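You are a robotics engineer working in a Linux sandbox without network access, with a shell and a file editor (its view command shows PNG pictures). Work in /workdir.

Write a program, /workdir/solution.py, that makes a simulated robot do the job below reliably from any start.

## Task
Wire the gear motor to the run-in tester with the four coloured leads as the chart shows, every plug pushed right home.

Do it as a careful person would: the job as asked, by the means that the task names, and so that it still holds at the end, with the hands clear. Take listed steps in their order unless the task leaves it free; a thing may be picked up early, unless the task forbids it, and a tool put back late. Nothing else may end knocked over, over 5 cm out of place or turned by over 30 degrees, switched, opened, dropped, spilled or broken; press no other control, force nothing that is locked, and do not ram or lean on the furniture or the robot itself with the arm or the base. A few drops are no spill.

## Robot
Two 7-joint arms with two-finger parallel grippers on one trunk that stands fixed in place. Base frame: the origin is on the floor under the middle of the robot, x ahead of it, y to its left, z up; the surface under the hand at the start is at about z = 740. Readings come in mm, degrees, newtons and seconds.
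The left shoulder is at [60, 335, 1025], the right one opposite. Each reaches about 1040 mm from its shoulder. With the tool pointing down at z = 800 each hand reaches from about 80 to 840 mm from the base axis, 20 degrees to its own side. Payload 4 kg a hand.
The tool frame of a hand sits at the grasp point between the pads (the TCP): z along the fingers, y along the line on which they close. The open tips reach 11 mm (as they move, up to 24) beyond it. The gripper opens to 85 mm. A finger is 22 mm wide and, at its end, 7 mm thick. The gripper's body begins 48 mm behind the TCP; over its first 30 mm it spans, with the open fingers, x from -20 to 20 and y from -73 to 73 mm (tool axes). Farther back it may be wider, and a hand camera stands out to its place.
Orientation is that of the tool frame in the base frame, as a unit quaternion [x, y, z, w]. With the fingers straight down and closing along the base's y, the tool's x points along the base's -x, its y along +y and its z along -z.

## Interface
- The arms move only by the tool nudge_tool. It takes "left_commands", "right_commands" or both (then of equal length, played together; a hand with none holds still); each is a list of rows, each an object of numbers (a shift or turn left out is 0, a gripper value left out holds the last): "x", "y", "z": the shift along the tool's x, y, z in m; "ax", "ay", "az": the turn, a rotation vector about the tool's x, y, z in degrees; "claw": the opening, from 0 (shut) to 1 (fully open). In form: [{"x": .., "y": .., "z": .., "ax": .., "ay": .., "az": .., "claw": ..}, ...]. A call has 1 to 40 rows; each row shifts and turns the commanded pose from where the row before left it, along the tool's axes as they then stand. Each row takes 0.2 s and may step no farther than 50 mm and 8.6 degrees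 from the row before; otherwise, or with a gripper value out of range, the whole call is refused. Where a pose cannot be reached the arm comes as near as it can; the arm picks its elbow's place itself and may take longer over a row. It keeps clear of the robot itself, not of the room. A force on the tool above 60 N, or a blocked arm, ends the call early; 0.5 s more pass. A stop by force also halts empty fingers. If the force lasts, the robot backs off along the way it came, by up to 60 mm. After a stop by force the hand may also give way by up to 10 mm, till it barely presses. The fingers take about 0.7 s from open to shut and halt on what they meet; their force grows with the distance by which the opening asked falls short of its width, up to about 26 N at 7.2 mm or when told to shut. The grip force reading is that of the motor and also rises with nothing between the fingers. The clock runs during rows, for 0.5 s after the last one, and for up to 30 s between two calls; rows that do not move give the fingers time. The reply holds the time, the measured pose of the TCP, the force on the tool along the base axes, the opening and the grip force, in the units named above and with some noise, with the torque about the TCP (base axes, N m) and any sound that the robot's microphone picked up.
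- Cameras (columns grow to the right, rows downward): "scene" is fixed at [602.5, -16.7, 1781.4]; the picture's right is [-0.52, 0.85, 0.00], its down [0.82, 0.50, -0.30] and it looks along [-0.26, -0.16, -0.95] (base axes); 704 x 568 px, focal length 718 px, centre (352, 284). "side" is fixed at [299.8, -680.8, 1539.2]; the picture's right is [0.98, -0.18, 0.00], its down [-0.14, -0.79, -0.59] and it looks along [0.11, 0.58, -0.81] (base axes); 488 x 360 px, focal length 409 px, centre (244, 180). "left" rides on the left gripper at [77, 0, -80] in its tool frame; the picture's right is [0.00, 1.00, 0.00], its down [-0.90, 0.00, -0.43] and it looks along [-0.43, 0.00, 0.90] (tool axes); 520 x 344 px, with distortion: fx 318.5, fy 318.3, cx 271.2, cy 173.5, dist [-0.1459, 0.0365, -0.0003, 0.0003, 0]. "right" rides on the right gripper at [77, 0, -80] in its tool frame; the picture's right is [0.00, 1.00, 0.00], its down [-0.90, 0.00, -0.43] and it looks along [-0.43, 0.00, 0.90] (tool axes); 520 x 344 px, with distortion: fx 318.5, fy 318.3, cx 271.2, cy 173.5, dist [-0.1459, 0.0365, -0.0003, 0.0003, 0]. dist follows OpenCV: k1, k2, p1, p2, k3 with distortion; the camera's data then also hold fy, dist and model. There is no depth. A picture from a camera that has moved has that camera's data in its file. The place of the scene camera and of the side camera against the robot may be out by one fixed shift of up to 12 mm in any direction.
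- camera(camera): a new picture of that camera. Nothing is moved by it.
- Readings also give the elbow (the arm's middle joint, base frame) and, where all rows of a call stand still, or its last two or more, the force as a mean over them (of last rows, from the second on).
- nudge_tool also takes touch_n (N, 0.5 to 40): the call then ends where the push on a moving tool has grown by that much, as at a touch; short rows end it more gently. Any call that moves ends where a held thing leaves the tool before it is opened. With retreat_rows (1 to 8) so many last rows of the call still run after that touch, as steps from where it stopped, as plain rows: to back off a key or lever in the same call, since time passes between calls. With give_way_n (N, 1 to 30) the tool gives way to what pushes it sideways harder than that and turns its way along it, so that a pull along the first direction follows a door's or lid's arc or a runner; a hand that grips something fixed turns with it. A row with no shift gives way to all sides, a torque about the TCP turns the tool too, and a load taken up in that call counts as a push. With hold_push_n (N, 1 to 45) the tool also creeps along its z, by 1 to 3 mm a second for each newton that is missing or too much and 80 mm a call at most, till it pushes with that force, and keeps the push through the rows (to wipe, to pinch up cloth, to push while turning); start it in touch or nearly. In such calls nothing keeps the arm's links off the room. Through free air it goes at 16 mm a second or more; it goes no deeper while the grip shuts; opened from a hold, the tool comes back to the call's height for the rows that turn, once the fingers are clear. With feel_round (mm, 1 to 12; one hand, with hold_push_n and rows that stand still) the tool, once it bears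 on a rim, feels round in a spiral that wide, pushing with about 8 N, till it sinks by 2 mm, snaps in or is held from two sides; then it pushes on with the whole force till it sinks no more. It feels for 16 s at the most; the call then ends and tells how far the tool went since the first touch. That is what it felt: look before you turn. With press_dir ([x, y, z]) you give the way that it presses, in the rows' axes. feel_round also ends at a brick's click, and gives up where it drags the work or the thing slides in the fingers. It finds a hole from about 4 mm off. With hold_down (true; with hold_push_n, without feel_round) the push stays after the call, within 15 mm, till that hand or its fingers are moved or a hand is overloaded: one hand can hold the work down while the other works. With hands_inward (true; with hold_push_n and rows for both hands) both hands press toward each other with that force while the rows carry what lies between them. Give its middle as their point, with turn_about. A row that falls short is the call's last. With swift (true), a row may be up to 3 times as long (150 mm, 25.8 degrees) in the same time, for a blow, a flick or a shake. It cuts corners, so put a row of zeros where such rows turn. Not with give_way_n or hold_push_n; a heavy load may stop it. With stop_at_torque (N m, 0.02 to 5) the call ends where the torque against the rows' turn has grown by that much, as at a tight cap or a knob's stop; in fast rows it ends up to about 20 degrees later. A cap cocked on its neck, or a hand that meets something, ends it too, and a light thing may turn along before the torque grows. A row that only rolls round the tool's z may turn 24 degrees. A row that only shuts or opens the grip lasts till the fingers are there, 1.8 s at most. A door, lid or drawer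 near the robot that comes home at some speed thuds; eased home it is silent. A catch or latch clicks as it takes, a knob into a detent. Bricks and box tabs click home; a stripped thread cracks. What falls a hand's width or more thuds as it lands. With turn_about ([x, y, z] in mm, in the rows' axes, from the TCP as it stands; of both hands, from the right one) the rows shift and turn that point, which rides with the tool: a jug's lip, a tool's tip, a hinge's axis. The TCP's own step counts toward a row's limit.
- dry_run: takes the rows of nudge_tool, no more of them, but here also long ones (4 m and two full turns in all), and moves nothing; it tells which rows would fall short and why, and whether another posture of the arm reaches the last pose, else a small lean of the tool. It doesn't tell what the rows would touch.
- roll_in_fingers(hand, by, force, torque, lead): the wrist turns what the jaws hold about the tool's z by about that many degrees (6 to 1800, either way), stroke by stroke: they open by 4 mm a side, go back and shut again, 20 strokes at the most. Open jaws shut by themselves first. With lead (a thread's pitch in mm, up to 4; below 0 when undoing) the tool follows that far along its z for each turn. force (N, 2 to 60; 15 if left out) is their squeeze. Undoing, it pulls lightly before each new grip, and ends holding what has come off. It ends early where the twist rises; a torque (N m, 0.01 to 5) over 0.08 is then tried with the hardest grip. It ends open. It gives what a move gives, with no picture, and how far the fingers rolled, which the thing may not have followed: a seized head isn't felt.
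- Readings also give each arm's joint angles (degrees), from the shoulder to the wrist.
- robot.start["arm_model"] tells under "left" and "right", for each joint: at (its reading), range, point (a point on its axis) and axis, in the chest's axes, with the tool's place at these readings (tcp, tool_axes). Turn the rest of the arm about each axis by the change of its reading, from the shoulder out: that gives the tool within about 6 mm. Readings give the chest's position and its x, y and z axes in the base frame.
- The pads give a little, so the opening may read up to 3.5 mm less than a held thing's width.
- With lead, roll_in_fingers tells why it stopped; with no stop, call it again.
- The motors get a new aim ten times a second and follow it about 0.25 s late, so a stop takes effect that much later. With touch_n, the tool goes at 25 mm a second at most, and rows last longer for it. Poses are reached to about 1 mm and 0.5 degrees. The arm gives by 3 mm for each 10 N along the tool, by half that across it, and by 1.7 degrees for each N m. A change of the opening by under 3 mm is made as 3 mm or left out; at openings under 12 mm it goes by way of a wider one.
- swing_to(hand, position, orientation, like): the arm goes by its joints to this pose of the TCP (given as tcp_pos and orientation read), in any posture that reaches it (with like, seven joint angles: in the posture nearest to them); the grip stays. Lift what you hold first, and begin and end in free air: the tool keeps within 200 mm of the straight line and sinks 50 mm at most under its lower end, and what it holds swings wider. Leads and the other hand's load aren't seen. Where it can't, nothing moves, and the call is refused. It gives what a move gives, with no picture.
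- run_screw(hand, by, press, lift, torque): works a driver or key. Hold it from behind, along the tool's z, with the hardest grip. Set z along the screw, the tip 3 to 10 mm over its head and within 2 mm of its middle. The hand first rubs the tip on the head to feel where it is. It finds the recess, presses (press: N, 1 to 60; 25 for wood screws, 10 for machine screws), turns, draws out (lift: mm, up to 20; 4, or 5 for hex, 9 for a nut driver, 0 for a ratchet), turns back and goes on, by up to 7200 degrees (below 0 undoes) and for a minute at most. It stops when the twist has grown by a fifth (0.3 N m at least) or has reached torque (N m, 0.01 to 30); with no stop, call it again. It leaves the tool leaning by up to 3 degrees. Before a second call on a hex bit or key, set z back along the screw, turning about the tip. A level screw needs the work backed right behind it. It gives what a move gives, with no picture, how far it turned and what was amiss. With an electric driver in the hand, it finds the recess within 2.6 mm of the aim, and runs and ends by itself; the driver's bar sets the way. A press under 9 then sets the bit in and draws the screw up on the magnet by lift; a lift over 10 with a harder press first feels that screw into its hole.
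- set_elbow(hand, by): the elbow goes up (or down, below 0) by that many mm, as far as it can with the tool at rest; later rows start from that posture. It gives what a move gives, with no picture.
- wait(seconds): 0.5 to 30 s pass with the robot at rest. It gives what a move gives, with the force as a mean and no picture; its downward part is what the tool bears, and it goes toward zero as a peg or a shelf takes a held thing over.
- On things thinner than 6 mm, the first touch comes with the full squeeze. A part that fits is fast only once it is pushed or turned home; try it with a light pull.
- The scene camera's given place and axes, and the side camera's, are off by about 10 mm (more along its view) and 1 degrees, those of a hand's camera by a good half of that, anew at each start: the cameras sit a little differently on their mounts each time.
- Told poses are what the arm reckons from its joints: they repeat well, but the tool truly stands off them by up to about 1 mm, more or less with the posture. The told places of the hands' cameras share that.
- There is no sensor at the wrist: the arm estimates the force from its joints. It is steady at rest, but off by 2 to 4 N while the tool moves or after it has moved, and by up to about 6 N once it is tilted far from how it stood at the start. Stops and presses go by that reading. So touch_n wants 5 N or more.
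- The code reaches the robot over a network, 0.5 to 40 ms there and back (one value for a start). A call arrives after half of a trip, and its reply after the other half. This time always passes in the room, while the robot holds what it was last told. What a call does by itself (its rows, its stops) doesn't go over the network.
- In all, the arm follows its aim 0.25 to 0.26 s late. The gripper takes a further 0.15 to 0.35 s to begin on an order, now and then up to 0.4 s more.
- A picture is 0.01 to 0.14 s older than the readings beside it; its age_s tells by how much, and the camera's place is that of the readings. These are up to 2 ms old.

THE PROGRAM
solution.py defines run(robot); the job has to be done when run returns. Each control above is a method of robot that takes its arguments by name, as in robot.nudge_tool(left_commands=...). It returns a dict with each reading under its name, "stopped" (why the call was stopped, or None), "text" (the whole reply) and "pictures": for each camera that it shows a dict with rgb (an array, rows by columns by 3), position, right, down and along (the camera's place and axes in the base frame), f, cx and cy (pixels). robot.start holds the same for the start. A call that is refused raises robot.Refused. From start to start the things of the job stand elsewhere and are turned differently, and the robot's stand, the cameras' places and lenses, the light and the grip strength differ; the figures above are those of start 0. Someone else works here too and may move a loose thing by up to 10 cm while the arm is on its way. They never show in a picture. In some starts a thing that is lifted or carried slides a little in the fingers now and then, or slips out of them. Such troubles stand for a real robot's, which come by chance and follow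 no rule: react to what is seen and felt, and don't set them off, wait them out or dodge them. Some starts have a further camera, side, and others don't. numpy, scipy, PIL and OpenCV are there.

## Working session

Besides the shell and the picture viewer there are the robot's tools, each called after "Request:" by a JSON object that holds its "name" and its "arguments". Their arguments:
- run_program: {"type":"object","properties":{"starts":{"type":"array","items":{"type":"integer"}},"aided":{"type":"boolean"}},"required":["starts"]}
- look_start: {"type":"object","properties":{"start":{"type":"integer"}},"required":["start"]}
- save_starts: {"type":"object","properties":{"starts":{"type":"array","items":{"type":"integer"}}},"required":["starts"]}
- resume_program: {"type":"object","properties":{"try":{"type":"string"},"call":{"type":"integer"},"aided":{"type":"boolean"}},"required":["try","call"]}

Start 0 reads:
time: 0.0
left_tcp_pos: [442.8, 124.3, 1060.9]
left_orientation: [-0.001, 1.0, 0.0, 0.0]
left_contact_force: [0.0, 0.0, 0.0]
left_ft_torque: [0.0, 0.0, 0.0]
left_finger_gap: 85.1
left_gripper_force: 0.1
left_joint angles: [1.4, 21.8, -39.6, 81.9, 13.9, 81.2, 138.9]
left_elbow: [213.1, 333.1, 1416.9]
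right_tcp_pos: [419.1, -189.1, 1074.2]
right_orientation: [-0.001, 1.0, 0.001, 0.001]
right_contact_force: [0.0, 0.0, 0.0]
right_ft_torque: [0.0, 0.0, 0.0]
right_finger_gap: 85.1
right_gripper_force: 0.2
right_joint angles: [-16.5, 16.0, -49.7, 88.5, 12.3, 81.1, 146.0]
right_elbow: [165.0, -369.0, 1431.0]
chest position: [-0.1, -0.1, 1024.8]
chest axes: [[1.0, 0.0004, 0.0], [-0.0004, 1.0, 0.0], [0.0, 0.0, 1.0]]
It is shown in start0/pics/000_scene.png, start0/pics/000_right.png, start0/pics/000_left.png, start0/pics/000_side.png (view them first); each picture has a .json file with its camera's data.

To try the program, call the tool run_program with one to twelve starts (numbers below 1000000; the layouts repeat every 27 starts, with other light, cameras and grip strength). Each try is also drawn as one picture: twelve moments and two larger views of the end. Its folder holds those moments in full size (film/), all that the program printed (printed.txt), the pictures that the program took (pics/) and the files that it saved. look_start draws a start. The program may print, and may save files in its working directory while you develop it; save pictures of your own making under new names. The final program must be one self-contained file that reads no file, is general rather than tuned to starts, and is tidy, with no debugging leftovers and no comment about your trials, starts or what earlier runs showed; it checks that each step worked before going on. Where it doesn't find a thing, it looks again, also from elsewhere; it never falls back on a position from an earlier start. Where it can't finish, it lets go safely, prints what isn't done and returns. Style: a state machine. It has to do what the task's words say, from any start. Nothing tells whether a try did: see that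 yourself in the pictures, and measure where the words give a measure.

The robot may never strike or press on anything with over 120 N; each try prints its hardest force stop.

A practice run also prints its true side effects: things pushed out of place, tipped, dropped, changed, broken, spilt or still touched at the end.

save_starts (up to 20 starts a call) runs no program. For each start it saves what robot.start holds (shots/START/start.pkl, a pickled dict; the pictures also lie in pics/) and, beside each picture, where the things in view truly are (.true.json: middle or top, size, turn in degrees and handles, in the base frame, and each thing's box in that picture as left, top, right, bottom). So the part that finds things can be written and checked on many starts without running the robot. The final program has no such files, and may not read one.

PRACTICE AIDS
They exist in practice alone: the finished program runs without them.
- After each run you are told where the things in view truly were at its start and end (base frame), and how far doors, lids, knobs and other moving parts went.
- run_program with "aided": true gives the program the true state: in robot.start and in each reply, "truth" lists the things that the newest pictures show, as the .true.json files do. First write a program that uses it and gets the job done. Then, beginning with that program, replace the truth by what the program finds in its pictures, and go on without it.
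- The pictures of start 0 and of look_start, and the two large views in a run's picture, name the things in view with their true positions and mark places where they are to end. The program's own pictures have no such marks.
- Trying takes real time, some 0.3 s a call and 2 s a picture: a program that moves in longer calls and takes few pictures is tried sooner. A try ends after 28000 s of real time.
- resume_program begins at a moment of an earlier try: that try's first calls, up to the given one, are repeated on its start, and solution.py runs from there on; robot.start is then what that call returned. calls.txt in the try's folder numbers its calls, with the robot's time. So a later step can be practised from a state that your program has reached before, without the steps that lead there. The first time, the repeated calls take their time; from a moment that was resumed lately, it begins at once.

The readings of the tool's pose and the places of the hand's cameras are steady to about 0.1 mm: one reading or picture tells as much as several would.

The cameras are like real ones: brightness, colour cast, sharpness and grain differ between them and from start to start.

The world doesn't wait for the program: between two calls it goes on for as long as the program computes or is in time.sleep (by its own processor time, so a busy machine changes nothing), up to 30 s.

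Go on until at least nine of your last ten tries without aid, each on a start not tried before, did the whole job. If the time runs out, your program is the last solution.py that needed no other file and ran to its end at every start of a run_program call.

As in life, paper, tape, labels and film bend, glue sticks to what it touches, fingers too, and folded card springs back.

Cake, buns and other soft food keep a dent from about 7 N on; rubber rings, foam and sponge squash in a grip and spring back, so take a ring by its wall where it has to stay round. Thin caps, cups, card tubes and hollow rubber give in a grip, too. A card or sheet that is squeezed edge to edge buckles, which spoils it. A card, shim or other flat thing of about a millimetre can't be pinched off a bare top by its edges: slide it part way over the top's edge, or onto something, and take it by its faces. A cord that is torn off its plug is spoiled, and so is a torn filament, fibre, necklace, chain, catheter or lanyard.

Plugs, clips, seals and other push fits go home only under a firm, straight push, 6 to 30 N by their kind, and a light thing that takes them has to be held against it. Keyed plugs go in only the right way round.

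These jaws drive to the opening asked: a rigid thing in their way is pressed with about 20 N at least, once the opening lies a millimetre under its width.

```bash
cd /workdir; ls -laR . | head -50; for f in start0/pics/*.json; do echo $f; cat $f; echo; done; nproc; free -g; python3 -c "import cv2, scipy, numpy, sys; print(cv2.__version__, scipy.__version__, numpy.__version__, sys.version)"
```

```text
.:
total 16
drwxr-xr-x  4 agent agent 4096 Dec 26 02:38 .
drwxr-xr-x 22 root  root  4096 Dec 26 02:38 ..
drwxr-xr-x  2 agent agent 4096 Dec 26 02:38 pics
drwxr-xr-x  3 agent agent 4096 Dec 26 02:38 start0

./pics:
total 8
drwxr-xr-x 2 agent agent 4096 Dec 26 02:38 .
drwxr-xr-x 4 agent agent 4096 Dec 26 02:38 ..

./start0:
total 12
drwxr-xr-x 3 agent agent 4096 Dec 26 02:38 .
drwxr-xr-x 4 agent agent 4096 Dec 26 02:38 ..
drwxr-xr-x 2 agent agent 4096 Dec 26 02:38 pics

./start0/pics:
total 1376
drwxr-xr-x 2 agent agent   4096 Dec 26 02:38 .
drwxr-xr-x 3 agent agent   4096 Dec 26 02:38 ..
-rw-r--r-- 1 agent agent    272 Jan  1  1970 000_left.json
-rw-r--r-- 1 agent agent 265564 Jan  1  1970 000_left.png
-rw-r--r-- 1 agent agent    273 Jan  1  1970 000_right.json
-rw-r--r-- 1 agent agent 209104 Jan  1  1970 000_right.png
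-rw-r--r-- 1 agent agent    196 Jan  1  1970 000_scene.json
-rw-r--r-- 1 agent agent 612740 Jan  1  1970 000_scene.png
-rw-r--r-- 1 agent agent    196 Jan  1  1970 000_side.json
-rw-r--r-- 1 agent agent 290098 Jan  1  1970 000_side.png
start0/pics/000_left.json
{"position": [365.6, 123.7, 1139.9], "right": [-0.0015, 1.0, 0.0005], "down": [0.9032, 0.0012, 0.4292], "along": [0.4292, 0.0011, -0.9032], "f": 318.5, "cx": 271.2, "cy": 173.5, "fy": 318.3, "dist": [-0.1459, 0.0365, -0.0003, 0.0003, 0], "model": "radial", "age_s": 0.041}
start0/pics/000_right.json
{"position": [342.0, -188.8, 1154.2], "right": [-0.0021, 1.0, 0.0018], "down": [0.9027, 0.0011, 0.4304], "along": [0.4304, 0.0025, -0.9026], "f": 318.5, "cx": 271.2, "cy": 173.5, "fy": 318.3, "dist": [-0.1459, 0.0365, -0.0003, 0.0003, 0], "model": "radial", "age_s": 0.037}
start0/pics/000_scene.json
{"position": [602.5, -16.7, 1781.4], "right": [-0.5193, 0.8546, 0.0], "down": [0.8156, 0.4957, -0.2986], "along": [-0.2552, -0.1551, -0.9544], "f": 717.6, "cx": 352.0, "cy": 284.0, "age_s": 0.071}
start0/pics/000_side.json
{"position": [299.8, -680.8, 1539.2], "right": [0.9838, -0.1795, 0.0], "down": [-0.1446, -0.7921, -0.593], "along": [0.1065, 0.5834, -0.8052], "f": 408.9, "cx": 244.0, "cy": 180.0, "age_s": 0.104}
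2
               total        used        free      shared  buff/cache   available
Mem:               3           0           3           0           0           3
Swap:              0           0           0
4.12.0 1.16.1 2.3.5 3.13.15 (main, Aug  5 2026, 12:25:43) [GCC 15.3.0]
```

View /workdir/start0/pics/000_scene.png

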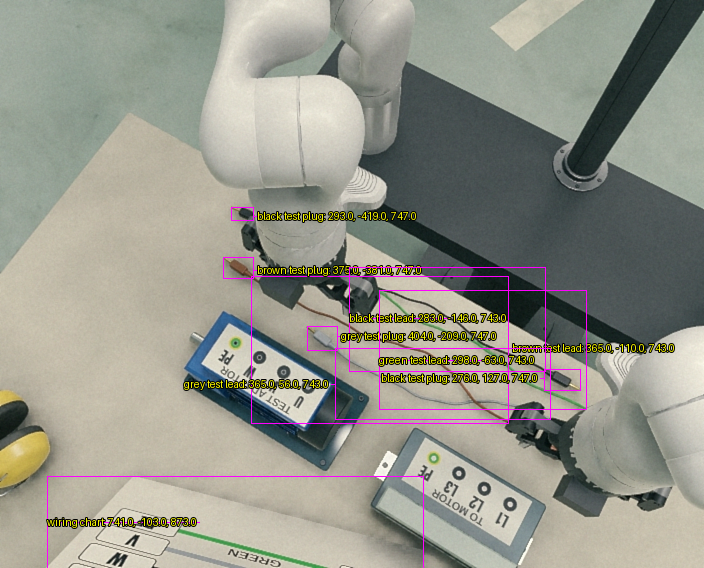

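View /workdir/start0/pics/000_right.png

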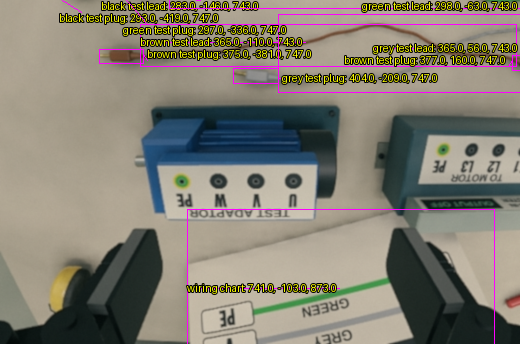

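View /workdir/start0/pics/000_left.png

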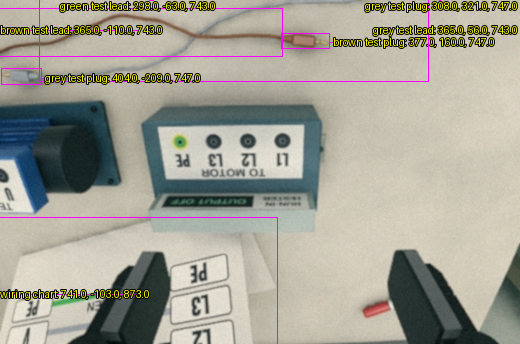

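View /workdir/start0/pics/000_side.png

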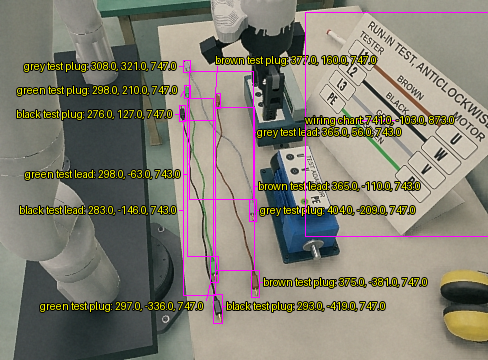

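Request:
{"name": "save_starts", "arguments": {"starts": [0,1,2,3,4,5,6,7,8,9,10,11,12,13,14,15,16,17,18,19]}}

```text
shots/0: start.pkl, pics/000_scene.true.json, pics/000_right.true.json, pics/000_left.true.json, pics/000_side.true.json
shots/1: start.pkl, pics/000_scene.true.json, pics/000_right.true.json, pics/000_left.true.json, pics/000_side.true.json
shots/2: start.pkl, pics/000_scene.true.json, pics/000_right.true.json, pics/000_left.true.json, pics/000_side.true.json
shots/3: start.pkl, pics/000_scene.true.json, pics/000_right.true.json, pics/000_left.true.json, pics/000_side.true.json
shots/4: start.pkl, pics/000_scene.true.json, pics/000_right.true.json, pics/000_left.true.json, pics/000_side.true.json
shots/5: start.pkl, pics/000_scene.true.json, pics/000_right.true.json, pics/000_left.true.json, pics/000_side.true.json
shots/6: start.pkl, pics/000_scene.true.json, pics/000_right.true.json, pics/000_left.true.json, pics/000_side.true.json
shots/7: start.pkl, pics/000_scene.true.json, pics/000_right.true.json, pics/000_left.true.json, pics/000_side.true.json
shots/8: start.pkl, pics/000_scene.true.json, pics/000_right.true.json, pics/000_left.true.json, pics/000_side.true.json
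shots/9: start.pkl, pics/000_scene.true.json, pics/000_right.true.json, pics/000_left.true.json, pics/000_side.true.json
shots/10: start.pkl, pics/000_scene.true.json, pics/000_right.true.json, pics/000_left.true.json, pics/000_side.true.json
shots/11: start.pkl, pics/000_scene.true.json, pics/000_right.true.json, pics/000_left.true.json, pics/000_side.true.json
shots/12: start.pkl, pics/000_scene.true.json, pics/000_right.true.json, pics/000_left.true.json, pics/000_side.true.json
shots/13: start.pkl, pics/000_scene.true.json, pics/000_right.true.json, pics/000_left.true.json, pics/000_side.true.json
shots/14: start.pkl, pics/000_scene.true.json, pics/000_right.true.json, pics/000_left.true.json, pics/000_side.true.json
shots/15: start.pkl, pics/000_scene.true.json, pics/000_right.true.json, pics/000_left.true.json, pics/000_side.true.json
shots/16: start.pkl, pics/000_scene.true.json, pics/000_right.true.json, pics/000_left.true.json, pics/000_side.true.json
shots/17: start.pkl, pics/000_scene.true.json, pics/000_right.true.json, pics/000_left.true.json, pics/000_side.true.json
shots/18: start.pkl, pics/000_scene.true.json, pics/000_right.true.json, pics/000_left.true.json, pics/000_side.true.json
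shots/19: start.pkl, pics/000_scene.true.json, pics/000_right.true.json, pics/000_left.true.json, pics/000_side.true.json
```

Request:
{"name": "save_starts", "arguments": {"starts": [20,21,22,23,24,25,26]}}

```text
shots/20: start.pkl, pics/000_scene.true.json, pics/000_right.true.json, pics/000_left.true.json, pics/000_side.true.json
shots/21: start.pkl, pics/000_scene.true.json, pics/000_right.true.json, pics/000_left.true.json, pics/000_side.true.json
shots/22: start.pkl, pics/000_scene.true.json, pics/000_right.true.json, pics/000_left.true.json, pics/000_side.true.json
shots/23: start.pkl, pics/000_scene.true.json, pics/000_right.true.json, pics/000_left.true.json, pics/000_side.true.json
shots/24: start.pkl, pics/000_scene.true.json, pics/000_right.true.json, pics/000_left.true.json, pics/000_side.true.json
shots/25: start.pkl, pics/000_scene.true.json, pics/000_right.true.json, pics/000_left.true.json, pics/000_side.true.json
shots/26: start.pkl, pics/000_scene.true.json, pics/000_right.true.json, pics/000_left.true.json, pics/000_side.true.json
```

```bash
cd /workdir; ls shots/0 shots/0/pics; cat shots/0/pics/000_scene.true.json; echo; cat shots/0/pics/000_right.true.json; python3 -c "
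import pickle
d=pickle.load(open('shots/0/start.pkl','rb'))
for k,v in d.items():
    if k=='pictures':
        for c,p in v.items(): print(c,{a:(b if a!='rgb' else b.shape) for a,b in p.items()})
    else: print(k,v)
"
```

```text
shots/0:
pics
start.pkl

shots/0/pics:
000_left.json
000_left.png
000_left.true.json
000_right.json
000_right.png
000_right.true.json
000_scene.json
000_scene.png
000_scene.true.json
000_side.json
000_side.png
000_side.true.json
{"time_s": 0.0, "things": [{"name": "brown test lead", "centre": [365.0, -110.0, 743.0], "corners": [[375.0, 134.0, 747.0], [376.0, -355.0, 747.0], [376.0, -355.0, 747.0], [375.0, 134.0, 747.0]], "top_z": 747.0, "box": [251, 276, 508, 423]}, {"name": "brown test plug", "centre": [377.0, 160.0, 747.0], "size": [14.0, 14.0, 56.0], "yaw": -37.0, "tilt": 90, "foot_top_z": [740.0, 754.0]}, {"name": "brown test plug", "centre": [375.0, -381.0, 747.0], "size": [14.0, 14.0, 56.0], "yaw": 110.0, "tilt": 90, "foot_top_z": [740.0, 754.0], "box": [223, 257, 253, 278]}, {"name": "black test lead", "centre": [283.0, -146.0, 743.0], "corners": [[277.0, 101.0, 747.0], [290.0, -393.0, 747.0], [290.0, -393.0, 747.0], [277.0, 101.0, 747.0]], "top_z": 747.0, "box": [349, 267, 545, 371]}, {"name": "black test plug", "centre": [276.0, 127.0, 747.0], "size": [14.0, 14.0, 56.0], "yaw": 87.0, "tilt": 90, "foot_top_z": [740.0, 754.0], "box": [544, 369, 580, 390]}, {"name": "black test plug", "centre": [293.0, -419.0, 747.0], "size": [14.0, 14.0, 56.0], "yaw": 97.0, "tilt": 90, "foot_top_z": [740.0, 754.0], "box": [231, 207, 253, 220]}, {"name": "grey test lead", "centre": [365.0, 56.0, 743.0], "corners": [[313.0, 295.0, 747.0], [407.0, -184.0, 747.0], [407.0, -184.0, 747.0], [313.0, 295.0, 747.0]], "top_z": 747.0, "box": [335, 348, 550, 419]},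 {"name": "grey test plug", "centre": [308.0, 321.0, 747.0], "size": [14.0, 14.0, 56.0], "yaw": 76.0, "tilt": 90, "foot_top_z": [740.0, 754.0]}, {"name": "grey test plug", "centre": [404.0, -209.0, 747.0], "size": [14.0, 14.0, 56.0], "yaw": 27.0, "tilt": 90, "foot_top_z": [740.0, 754.0], "box": [307, 326, 337, 350]}, {"name": "green test lead", "centre": [298.0, -63.0, 743.0], "corners": [[298.0, 184.0, 747.0], [297.0, -310.0, 747.0], [297.0, -310.0, 747.0], [298.0, 184.0, 747.0]], "top_z": 747.0, "box": [379, 290, 586, 409]}, {"name": "green test plug", "centre": [298.0, 210.0, 747.0], "size": [14.0, 14.0, 56.0], "yaw": 80.0, "tilt": 90, "foot_top_z": [740.0, 754.0]}, {"name": "green test plug", "centre": [297.0, -336.0, 747.0], "size": [14.0, 14.0, 56.0], "yaw": 94.0, "tilt": 90, "foot_top_z": [740.0, 754.0]}, {"name": "wiring chart", "centre": [741.0, -103.0, 873.0], "size": [420.0, 193.0, 265.0], "yaw": -72.0, "tilt": 0, "foot_top_z": [740.0, 1005.0], "box": [47, 476, 423, 568]}]}
{"time_s": 0.0, "things": [{"name": "brown test lead", "centre": [365.0, -110.0, 743.0], "corners": [[375.0, 134.0, 747.0], [376.0, -355.0, 747.0], [376.0, -355.0, 747.0], [375.0, 134.0, 747.0]], "top_z": 747.0, "box": [140, 24, 516, 66]}, {"name": "brown test plug", "centre": [377.0, 160.0, 747.0], "size": [14.0, 14.0, 56.0], "yaw": -37.0, "tilt": 90, "foot_top_z": [740.0, 754.0], "box": [512, 55, 549, 70]}, {"name": "brown test plug", "centre": [375.0, -381.0, 747.0], "size": [14.0, 14.0, 56.0], "yaw": 110.0, "tilt": 90, "foot_top_z": [740.0, 754.0], "box": [99, 49, 143, 63]}, {"name": "black test lead", "centre": [283.0, -146.0, 743.0], "corners": [[277.0, 101.0, 747.0], [290.0, -393.0, 747.0], [290.0, -393.0, 747.0], [277.0, 101.0, 747.0]], "top_z": 747.0, "box": [101, -24, 299, -12]},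 {"name": "black test plug", "centre": [276.0, 127.0, 747.0], "size": [14.0, 14.0, 56.0], "yaw": 87.0, "tilt": 90, "foot_top_z": [740.0, 754.0]}, {"name": "black test plug", "centre": [293.0, -419.0, 747.0], "size": [14.0, 14.0, 56.0], "yaw": 97.0, "tilt": 90, "foot_top_z": [740.0, 754.0], "box": [59, -17, 103, -2]}, {"name": "grey test lead", "centre": [365.0, 56.0, 743.0], "corners": [[313.0, 295.0, 747.0], [407.0, -184.0, 747.0], [407.0, -184.0, 747.0], [313.0, 295.0, 747.0]], "top_z": 747.0, "box": [278, 14, 550, 92]}, {"name": "grey test plug", "centre": [308.0, 321.0, 747.0], "size": [14.0, 14.0, 56.0], "yaw": 76.0, "tilt": 90, "foot_top_z": [740.0, 754.0]}, {"name": "grey test plug", "centre": [404.0, -209.0, 747.0], "size": [14.0, 14.0, 56.0], "yaw": 27.0, "tilt": 90, "foot_top_z": [740.0, 754.0], "box": [233, 68, 278, 83]}, {"name": "green test lead", "centre": [298.0, -63.0, 743.0], "corners": [[298.0, 184.0, 747.0], [297.0, -310.0, 747.0], [297.0, -310.0, 747.0], [298.0, 184.0, 747.0]], "top_z": 747.0, "box": [169, -22, 545, 8]}, {"name": "green test plug", "centre": [298.0, 210.0, 747.0], "size": [14.0, 14.0, 56.0], "yaw": 80.0, "tilt": 90, "foot_top_z": [740.0, 754.0]}, {"name": "green test plug", "centre": [297.0, -336.0, 747.0], "size": [14.0, 14.0, 56.0], "yaw": 94.0, "tilt": 90, "foot_top_z": [740.0, 754.0], "box": [123, -21, 171, -4]}, {"name": "wiring chart", "centre": [741.0, -103.0, 873.0], "size": [420.0, 193.0, 265.0], "yaw": -72.0, "tilt": 0, "foot_top_z": [740.0, 1005.0], "box": [187, 209, 494, 369]}]}stopped None
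text time: 0.0
left_tcp_pos: [442.8, 124.3, 1060.9]
left_orientation: [-0.001, 1.0, 0.0, 0.0]
left_contact_force: [0.0, 0.0, 0.0]
left_ft_torque: [0.0, 0.0, 0.0]
left_finger_gap: 85.1
left_gripper_force: 0.1
left_joint angles: [1.4, 21.8, -39.6, 81.9, 13.9, 81.2, 138.9]
left_elbow: [213.1, 333.1, 1416.9]
right_tcp_pos: [419.1, -189.1, 1074.2]
right_orientation: [-0.001, 1.0, 0.001, 0.001]
right_contact_force: [0.0, 0.0, 0.0]
right_ft_torque: [0.0, 0.0, 0.0]
right_finger_gap: 85.1
right_gripper_force: 0.2
right_joint angles: [-16.5, 16.0, -49.7, 88.5, 12.3, 81.1, 146.0]
right_elbow: [165.0, -369.0, 1431.0]
chest position: [-0.1, -0.1, 1024.8]
chest axes: [[1.0, 0.0004, 0.0], [-0.0004, 1.0, 0.0], [0.0, 0.0, 1.0]]
time 0.0
left_tcp_pos [442.8, 124.3, 1060.9]
left_orientation [-0.001, 1.0, 0.0, 0.0]
left_contact_force [0.0, 0.0, 0.0]
left_ft_torque [0.0, 0.0, 0.0]
left_finger_gap 85.1
left_gripper_force 0.1
left_joint angles [1.4, 21.8, -39.6, 81.9, 13.9, 81.2, 138.9]
left_elbow [213.1, 333.1, 1416.9]
right_tcp_pos [419.1, -189.1, 1074.2]
right_orientation [-0.001, 1.0, 0.001, 0.001]
right_contact_force [0.0, 0.0, 0.0]
right_ft_torque [0.0, 0.0, 0.0]
right_finger_gap 85.1
right_gripper_force 0.2
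right_joint angles [-16.5, 16.0, -49.7, 88.5, 12.3, 81.1, 146.0]
right_elbow [165.0, -369.0, 1431.0]
chest position [-0.1, -0.1, 1024.8]
chest axes [[1.0, 0.0004, 0.0], [-0.0004, 1.0, 0.0], [0.0, 0.0, 1.0]]
scene {'position': array([ 602.5,  -16.7, 1781.4]), 'right': array([-0.5193,  0.8546,  0.    ]), 'down': array([ 0.8156,  0.4957, -0.2986]), 'along': array([-0.2552, -0.1551, -0.9544]), 'f': 717.6, 'cx': 352.0, 'cy': 284.0, 'age_s': 0.071, 'rgb': (568, 704, 3)}
right {'position': array([ 342. , -188.8, 1154.2]), 'right': array([-0.0021,  1.    ,  0.0018]), 'down': array([0.9027, 0.0011, 0.4304]), 'along': array([ 0.4304,  0.0025, -0.9026]), 'f': 318.5, 'cx': 271.2, 'cy': 173.5, 'fy': 318.3, 'dist': array([-0.1459,  0.0365, -0.0003,  0.0003,  0.    ]), 'model': 'radial', 'age_s': 0.037, 'rgb': (344, 520, 3)}
left {'position': array([ 365.6,  123.7, 1139.9]), 'right': array([-1.5e-03,  1.0e+00,  5.0e-04]), 'down': array([0.9032, 0.0012, 0.4292]), 'along': array([ 0.4292,  0.0011, -0.9032]), 'f': 318.5, 'cx': 271.2, 'cy': 173.5, 'fy': 318.3, 'dist': array([-0.1459,  0.0365, -0.0003,  0.0003,  0.    ]), 'model': 'radial', 'age_s': 0.041, 'rgb': (344, 520, 3)}
side {'position': array([ 299.8, -680.8, 1539.2]), 'right': array([ 0.9838, -0.1795,  0.    ]), 'down': array([-0.1446, -0.7921, -0.593 ]), 'along': array([ 0.1065,  0.5834, -0.8052]), 'f': 408.9, 'cx': 244.0, 'cy': 180.0, 'age_s': 0.104, 'rgb': (360, 488, 3)}
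arm_model {'left': {'at': [1.37, 21.81, -39.58, 81.92, 13.86, 81.21, 138.93], 'range': [[-175.0, 175.0], [-126.0, 126.0], [-175.0, 175.0], [2.0, 145.0], [-175.0, 175.0], [-117.0, 117.0], [-175.0, 175.0]], 'point': [[60.0, 330.0, -128.4], [60.1, 335.4, 0.0], [138.4, 339.9, 195.3], [212.7, 333.2, 392.2], [364.1, 193.1, 361.8], [443.0, 124.3, 345.6], [442.8, 124.1, 178.1]], 'axis': [[0.0, 0.0, -1.0], [0.0239, 0.9997, 0.0], [0.3714, -0.0089, 0.9284], [0.6099, 0.7563, -0.2367], [0.7454, -0.6489, -0.153], [0.6566, 0.7542, 0.0], [-0.0001, 0.0001, -1.0]], 'slides': [False, False, False, False, False, False, False], 'tcp': [442.8, 124.1, 36.1], 'tool_axes': [[-1.0, -0.0005, 0.0001], [-0.0005, 1.0, 0.0001], [-0.0001, 0.0001, -1.0]]}, 'right': {'at': [-16.48, 16.04, -49.72, 88.48, 12.29, 81.1, 146.03], 'range': [[-175.0, 175.0], [-126.0, 126.0], [-175.0, 175.0], [2.0, 145.0], [-175.0, 175.0], [-117.0, 117.0], [-175.0, 175.0]], 'point': [[60.0, -330.0, -128.4], [58.5, -335.2, 0.0], [112.4, -357.8, 202.2], [164.9, -369.0, 405.7], [332.2, -248.4, 375.1], [418.9, -189.7, 358.9], [419.0, -189.3, 191.5]], 'axis': [[0.0, 0.0, 1.0], [0.2837, 0.9589, 0.0], [-0.265, 0.0784, -0.9611], [-0.5197, 0.8279, 0.2108], [-0.819, -0.553, 0.1531], [-0.5596, 0.8288, 0.0005], [-0.0011, -0.0013, 1.0]], 'slides': [False, False, False, False, False, False, False], 'tcp': [419.1, -189.2, 49.4], 'tool_axes': [[-1.0, -0.0011, -0.0011], [-0.0011, 1.0, 0.0013], [0.0011, 0.0013, -1.0]]}}
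```

```bash
cd /workdir; mkdir -p tmp; cat > mont.py <<'E'
import pickle,cv2,numpy as np,sys
def load(s): return pickle.load(open(f'shots/{s}/start.pkl','rb'))
for g in range(3):
  for cam in ['scene','side']:
    ims=[]
    for s in range(g*9,g*9+9):
        d=load(s); im=d['pictures'][cam]['rgb'][:,:,::-1].copy()
        print(s,cam,im.shape,d['pictures'][cam]['position'],d['pictures'][cam]['f'])
        im=cv2.resize(im,(640,500)); cv2.putText(im,str(s),(5,25),0,1,(0,0,255),2); ims.append(im)
    cv2.imwrite(f'tmp/m_{cam}{g}.png',np.vstack([np.hstack(ims[i*3:i*3+3]) for i in range(3)]))
E
python3 mont.py
```

```text
0 scene (568, 704, 3) [ 602.5  -16.7 1781.4] 717.6
1 scene (568, 704, 3) [ 191.8 -823.6 1389. ] 624.3
2 scene (568, 704, 3) [ 117.6 -806.8 1405. ] 780.3
3 scene (568, 704, 3) [ 281.2   28.8 1794.2] 708.4
4 scene (568, 704, 3) [ 188.1 -173.6 1808.4] 703.9
5 scene (568, 704, 3) [  242.8 -1032.5  1650.9] 780.3
6 scene (568, 704, 3) [ -12.7  -36.5 1742.1] 780.3
7 scene (568, 704, 3) [-1.3000e+00 -8.5400e+01  1.7433e+03] 740.7
8 scene (568, 704, 3) [ 733.2  403.1 1549.6] 719.3
0 side (360, 488, 3) [ 299.8 -680.8 1539.2] 408.9
1 side (360, 488, 3) [ 764.9 -715.8 1388.8] 377.6
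2 side (360, 488, 3) [  -0.   711.3 1233.5] 494.5
3 side (360, 488, 3) [ 215.4 -764.  1393. ] 350.5
4 side (360, 488, 3) [ 146.8  659.9 1392.5] 393.7
5 side (360, 488, 3) [ 263.   682.  1278.2] 463.2
6 side (360, 488, 3) [ 696.9  345.8 1583.2] 477.2
7 side (360, 488, 3) [ 789.4 -582.8 1464.7] 405.9
8 side (360, 488, 3) [ 164.3   36.9 1790.2] 441.5
9 scene (568, 704, 3) [ 756.7 -624.  1537.2] 753.0
10 scene (568, 704, 3) [ 790.  -701.  1429.8] 600.5
11 scene (568, 704, 3) [  89.6 -660.4 1401. ] 780.3
12 scene (568, 704, 3) [ 340.8  539.5 1517.5] 718.3
13 scene (568, 704, 3) [ 696.   528.  1379.2] 701.5
14 scene (568, 704, 3) [  17.1   49.6 1718.6] 780.3
15 scene (568, 704, 3) [ 595.8  444.2 1593.6] 780.3
16 scene (568, 704, 3) [ 107.  -808.5 1450.1] 601.9
17 scene (568, 704, 3) [ 364.6 -672.9 1507.7] 576.1
9 side (360, 488, 3) [ 325.3  692.7 1076.8] 425.9
10 side (360, 488, 3) [ 254.9 -965.8 1149.2] 463.4
11 side (360, 488, 3) [ 278.6  710.7 1401.2] 422.4
12 side (360, 488, 3) [  75.7 -823.8 1267.4] 391.6
13 side (360, 488, 3) [ 146.2   32.  1756.2] 431.3
14 side (360, 488, 3) [ 741.8  320.2 1560.9] 494.5
15 side (360, 488, 3) [ 106.   -31.5 1763.9] 406.0
16 side (360, 488, 3) [ 744.4  109.  1645.5] 484.7
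17 side (360, 488, 3) [ 358.2  744.3 1223.1] 465.4
18 scene (568, 704, 3) [  99.1   75.8 1775.5] 725.3
19 scene (568, 704, 3) [ 864.9  368.7 1577.7] 759.4
20 scene (568, 704, 3) [ 136.4   70.2 1763.2] 754.2
21 scene (568, 704, 3) [ 910.4  273.1 1563.3] 723.4
22 scene (568, 704, 3) [ 218.3 -558.9 1467.2] 642.5
23 scene (568, 704, 3) [ 143.1 -270.3 1743.5] 683.1
24 scene (568, 704, 3) [ 363.4  656.9 1542.2] 636.3
25 scene (568, 704, 3) [  41.3  -22.9 1758.8] 728.6
26 scene (568, 704, 3) [  37.5  366.1 1582.9] 725.3
18 side (360, 488, 3) [ 761.5  397.7 1497.2] 483.5
19 side (360, 488, 3) [ 223.8   83.  1728.4] 388.8
20 side (360, 488, 3) [ 703.3 -820.5 1397.2] 366.9
21 side (360, 488, 3) [ 309.5 -552.6 1563.8] 364.0
22 side (360, 488, 3) [ 367.   696.9 1466.2] 449.3
23 side (360, 488, 3) [ 266.1  579.8 1495.2] 425.3
24 side (360, 488, 3) [ 812.  -465.9 1543.2] 347.1
25 side (360, 488, 3) [  89.1 -725.1 1364.2] 390.4
26 side (360, 488, 3) [ 641.5 -480.8 1624.8] 451.2
```

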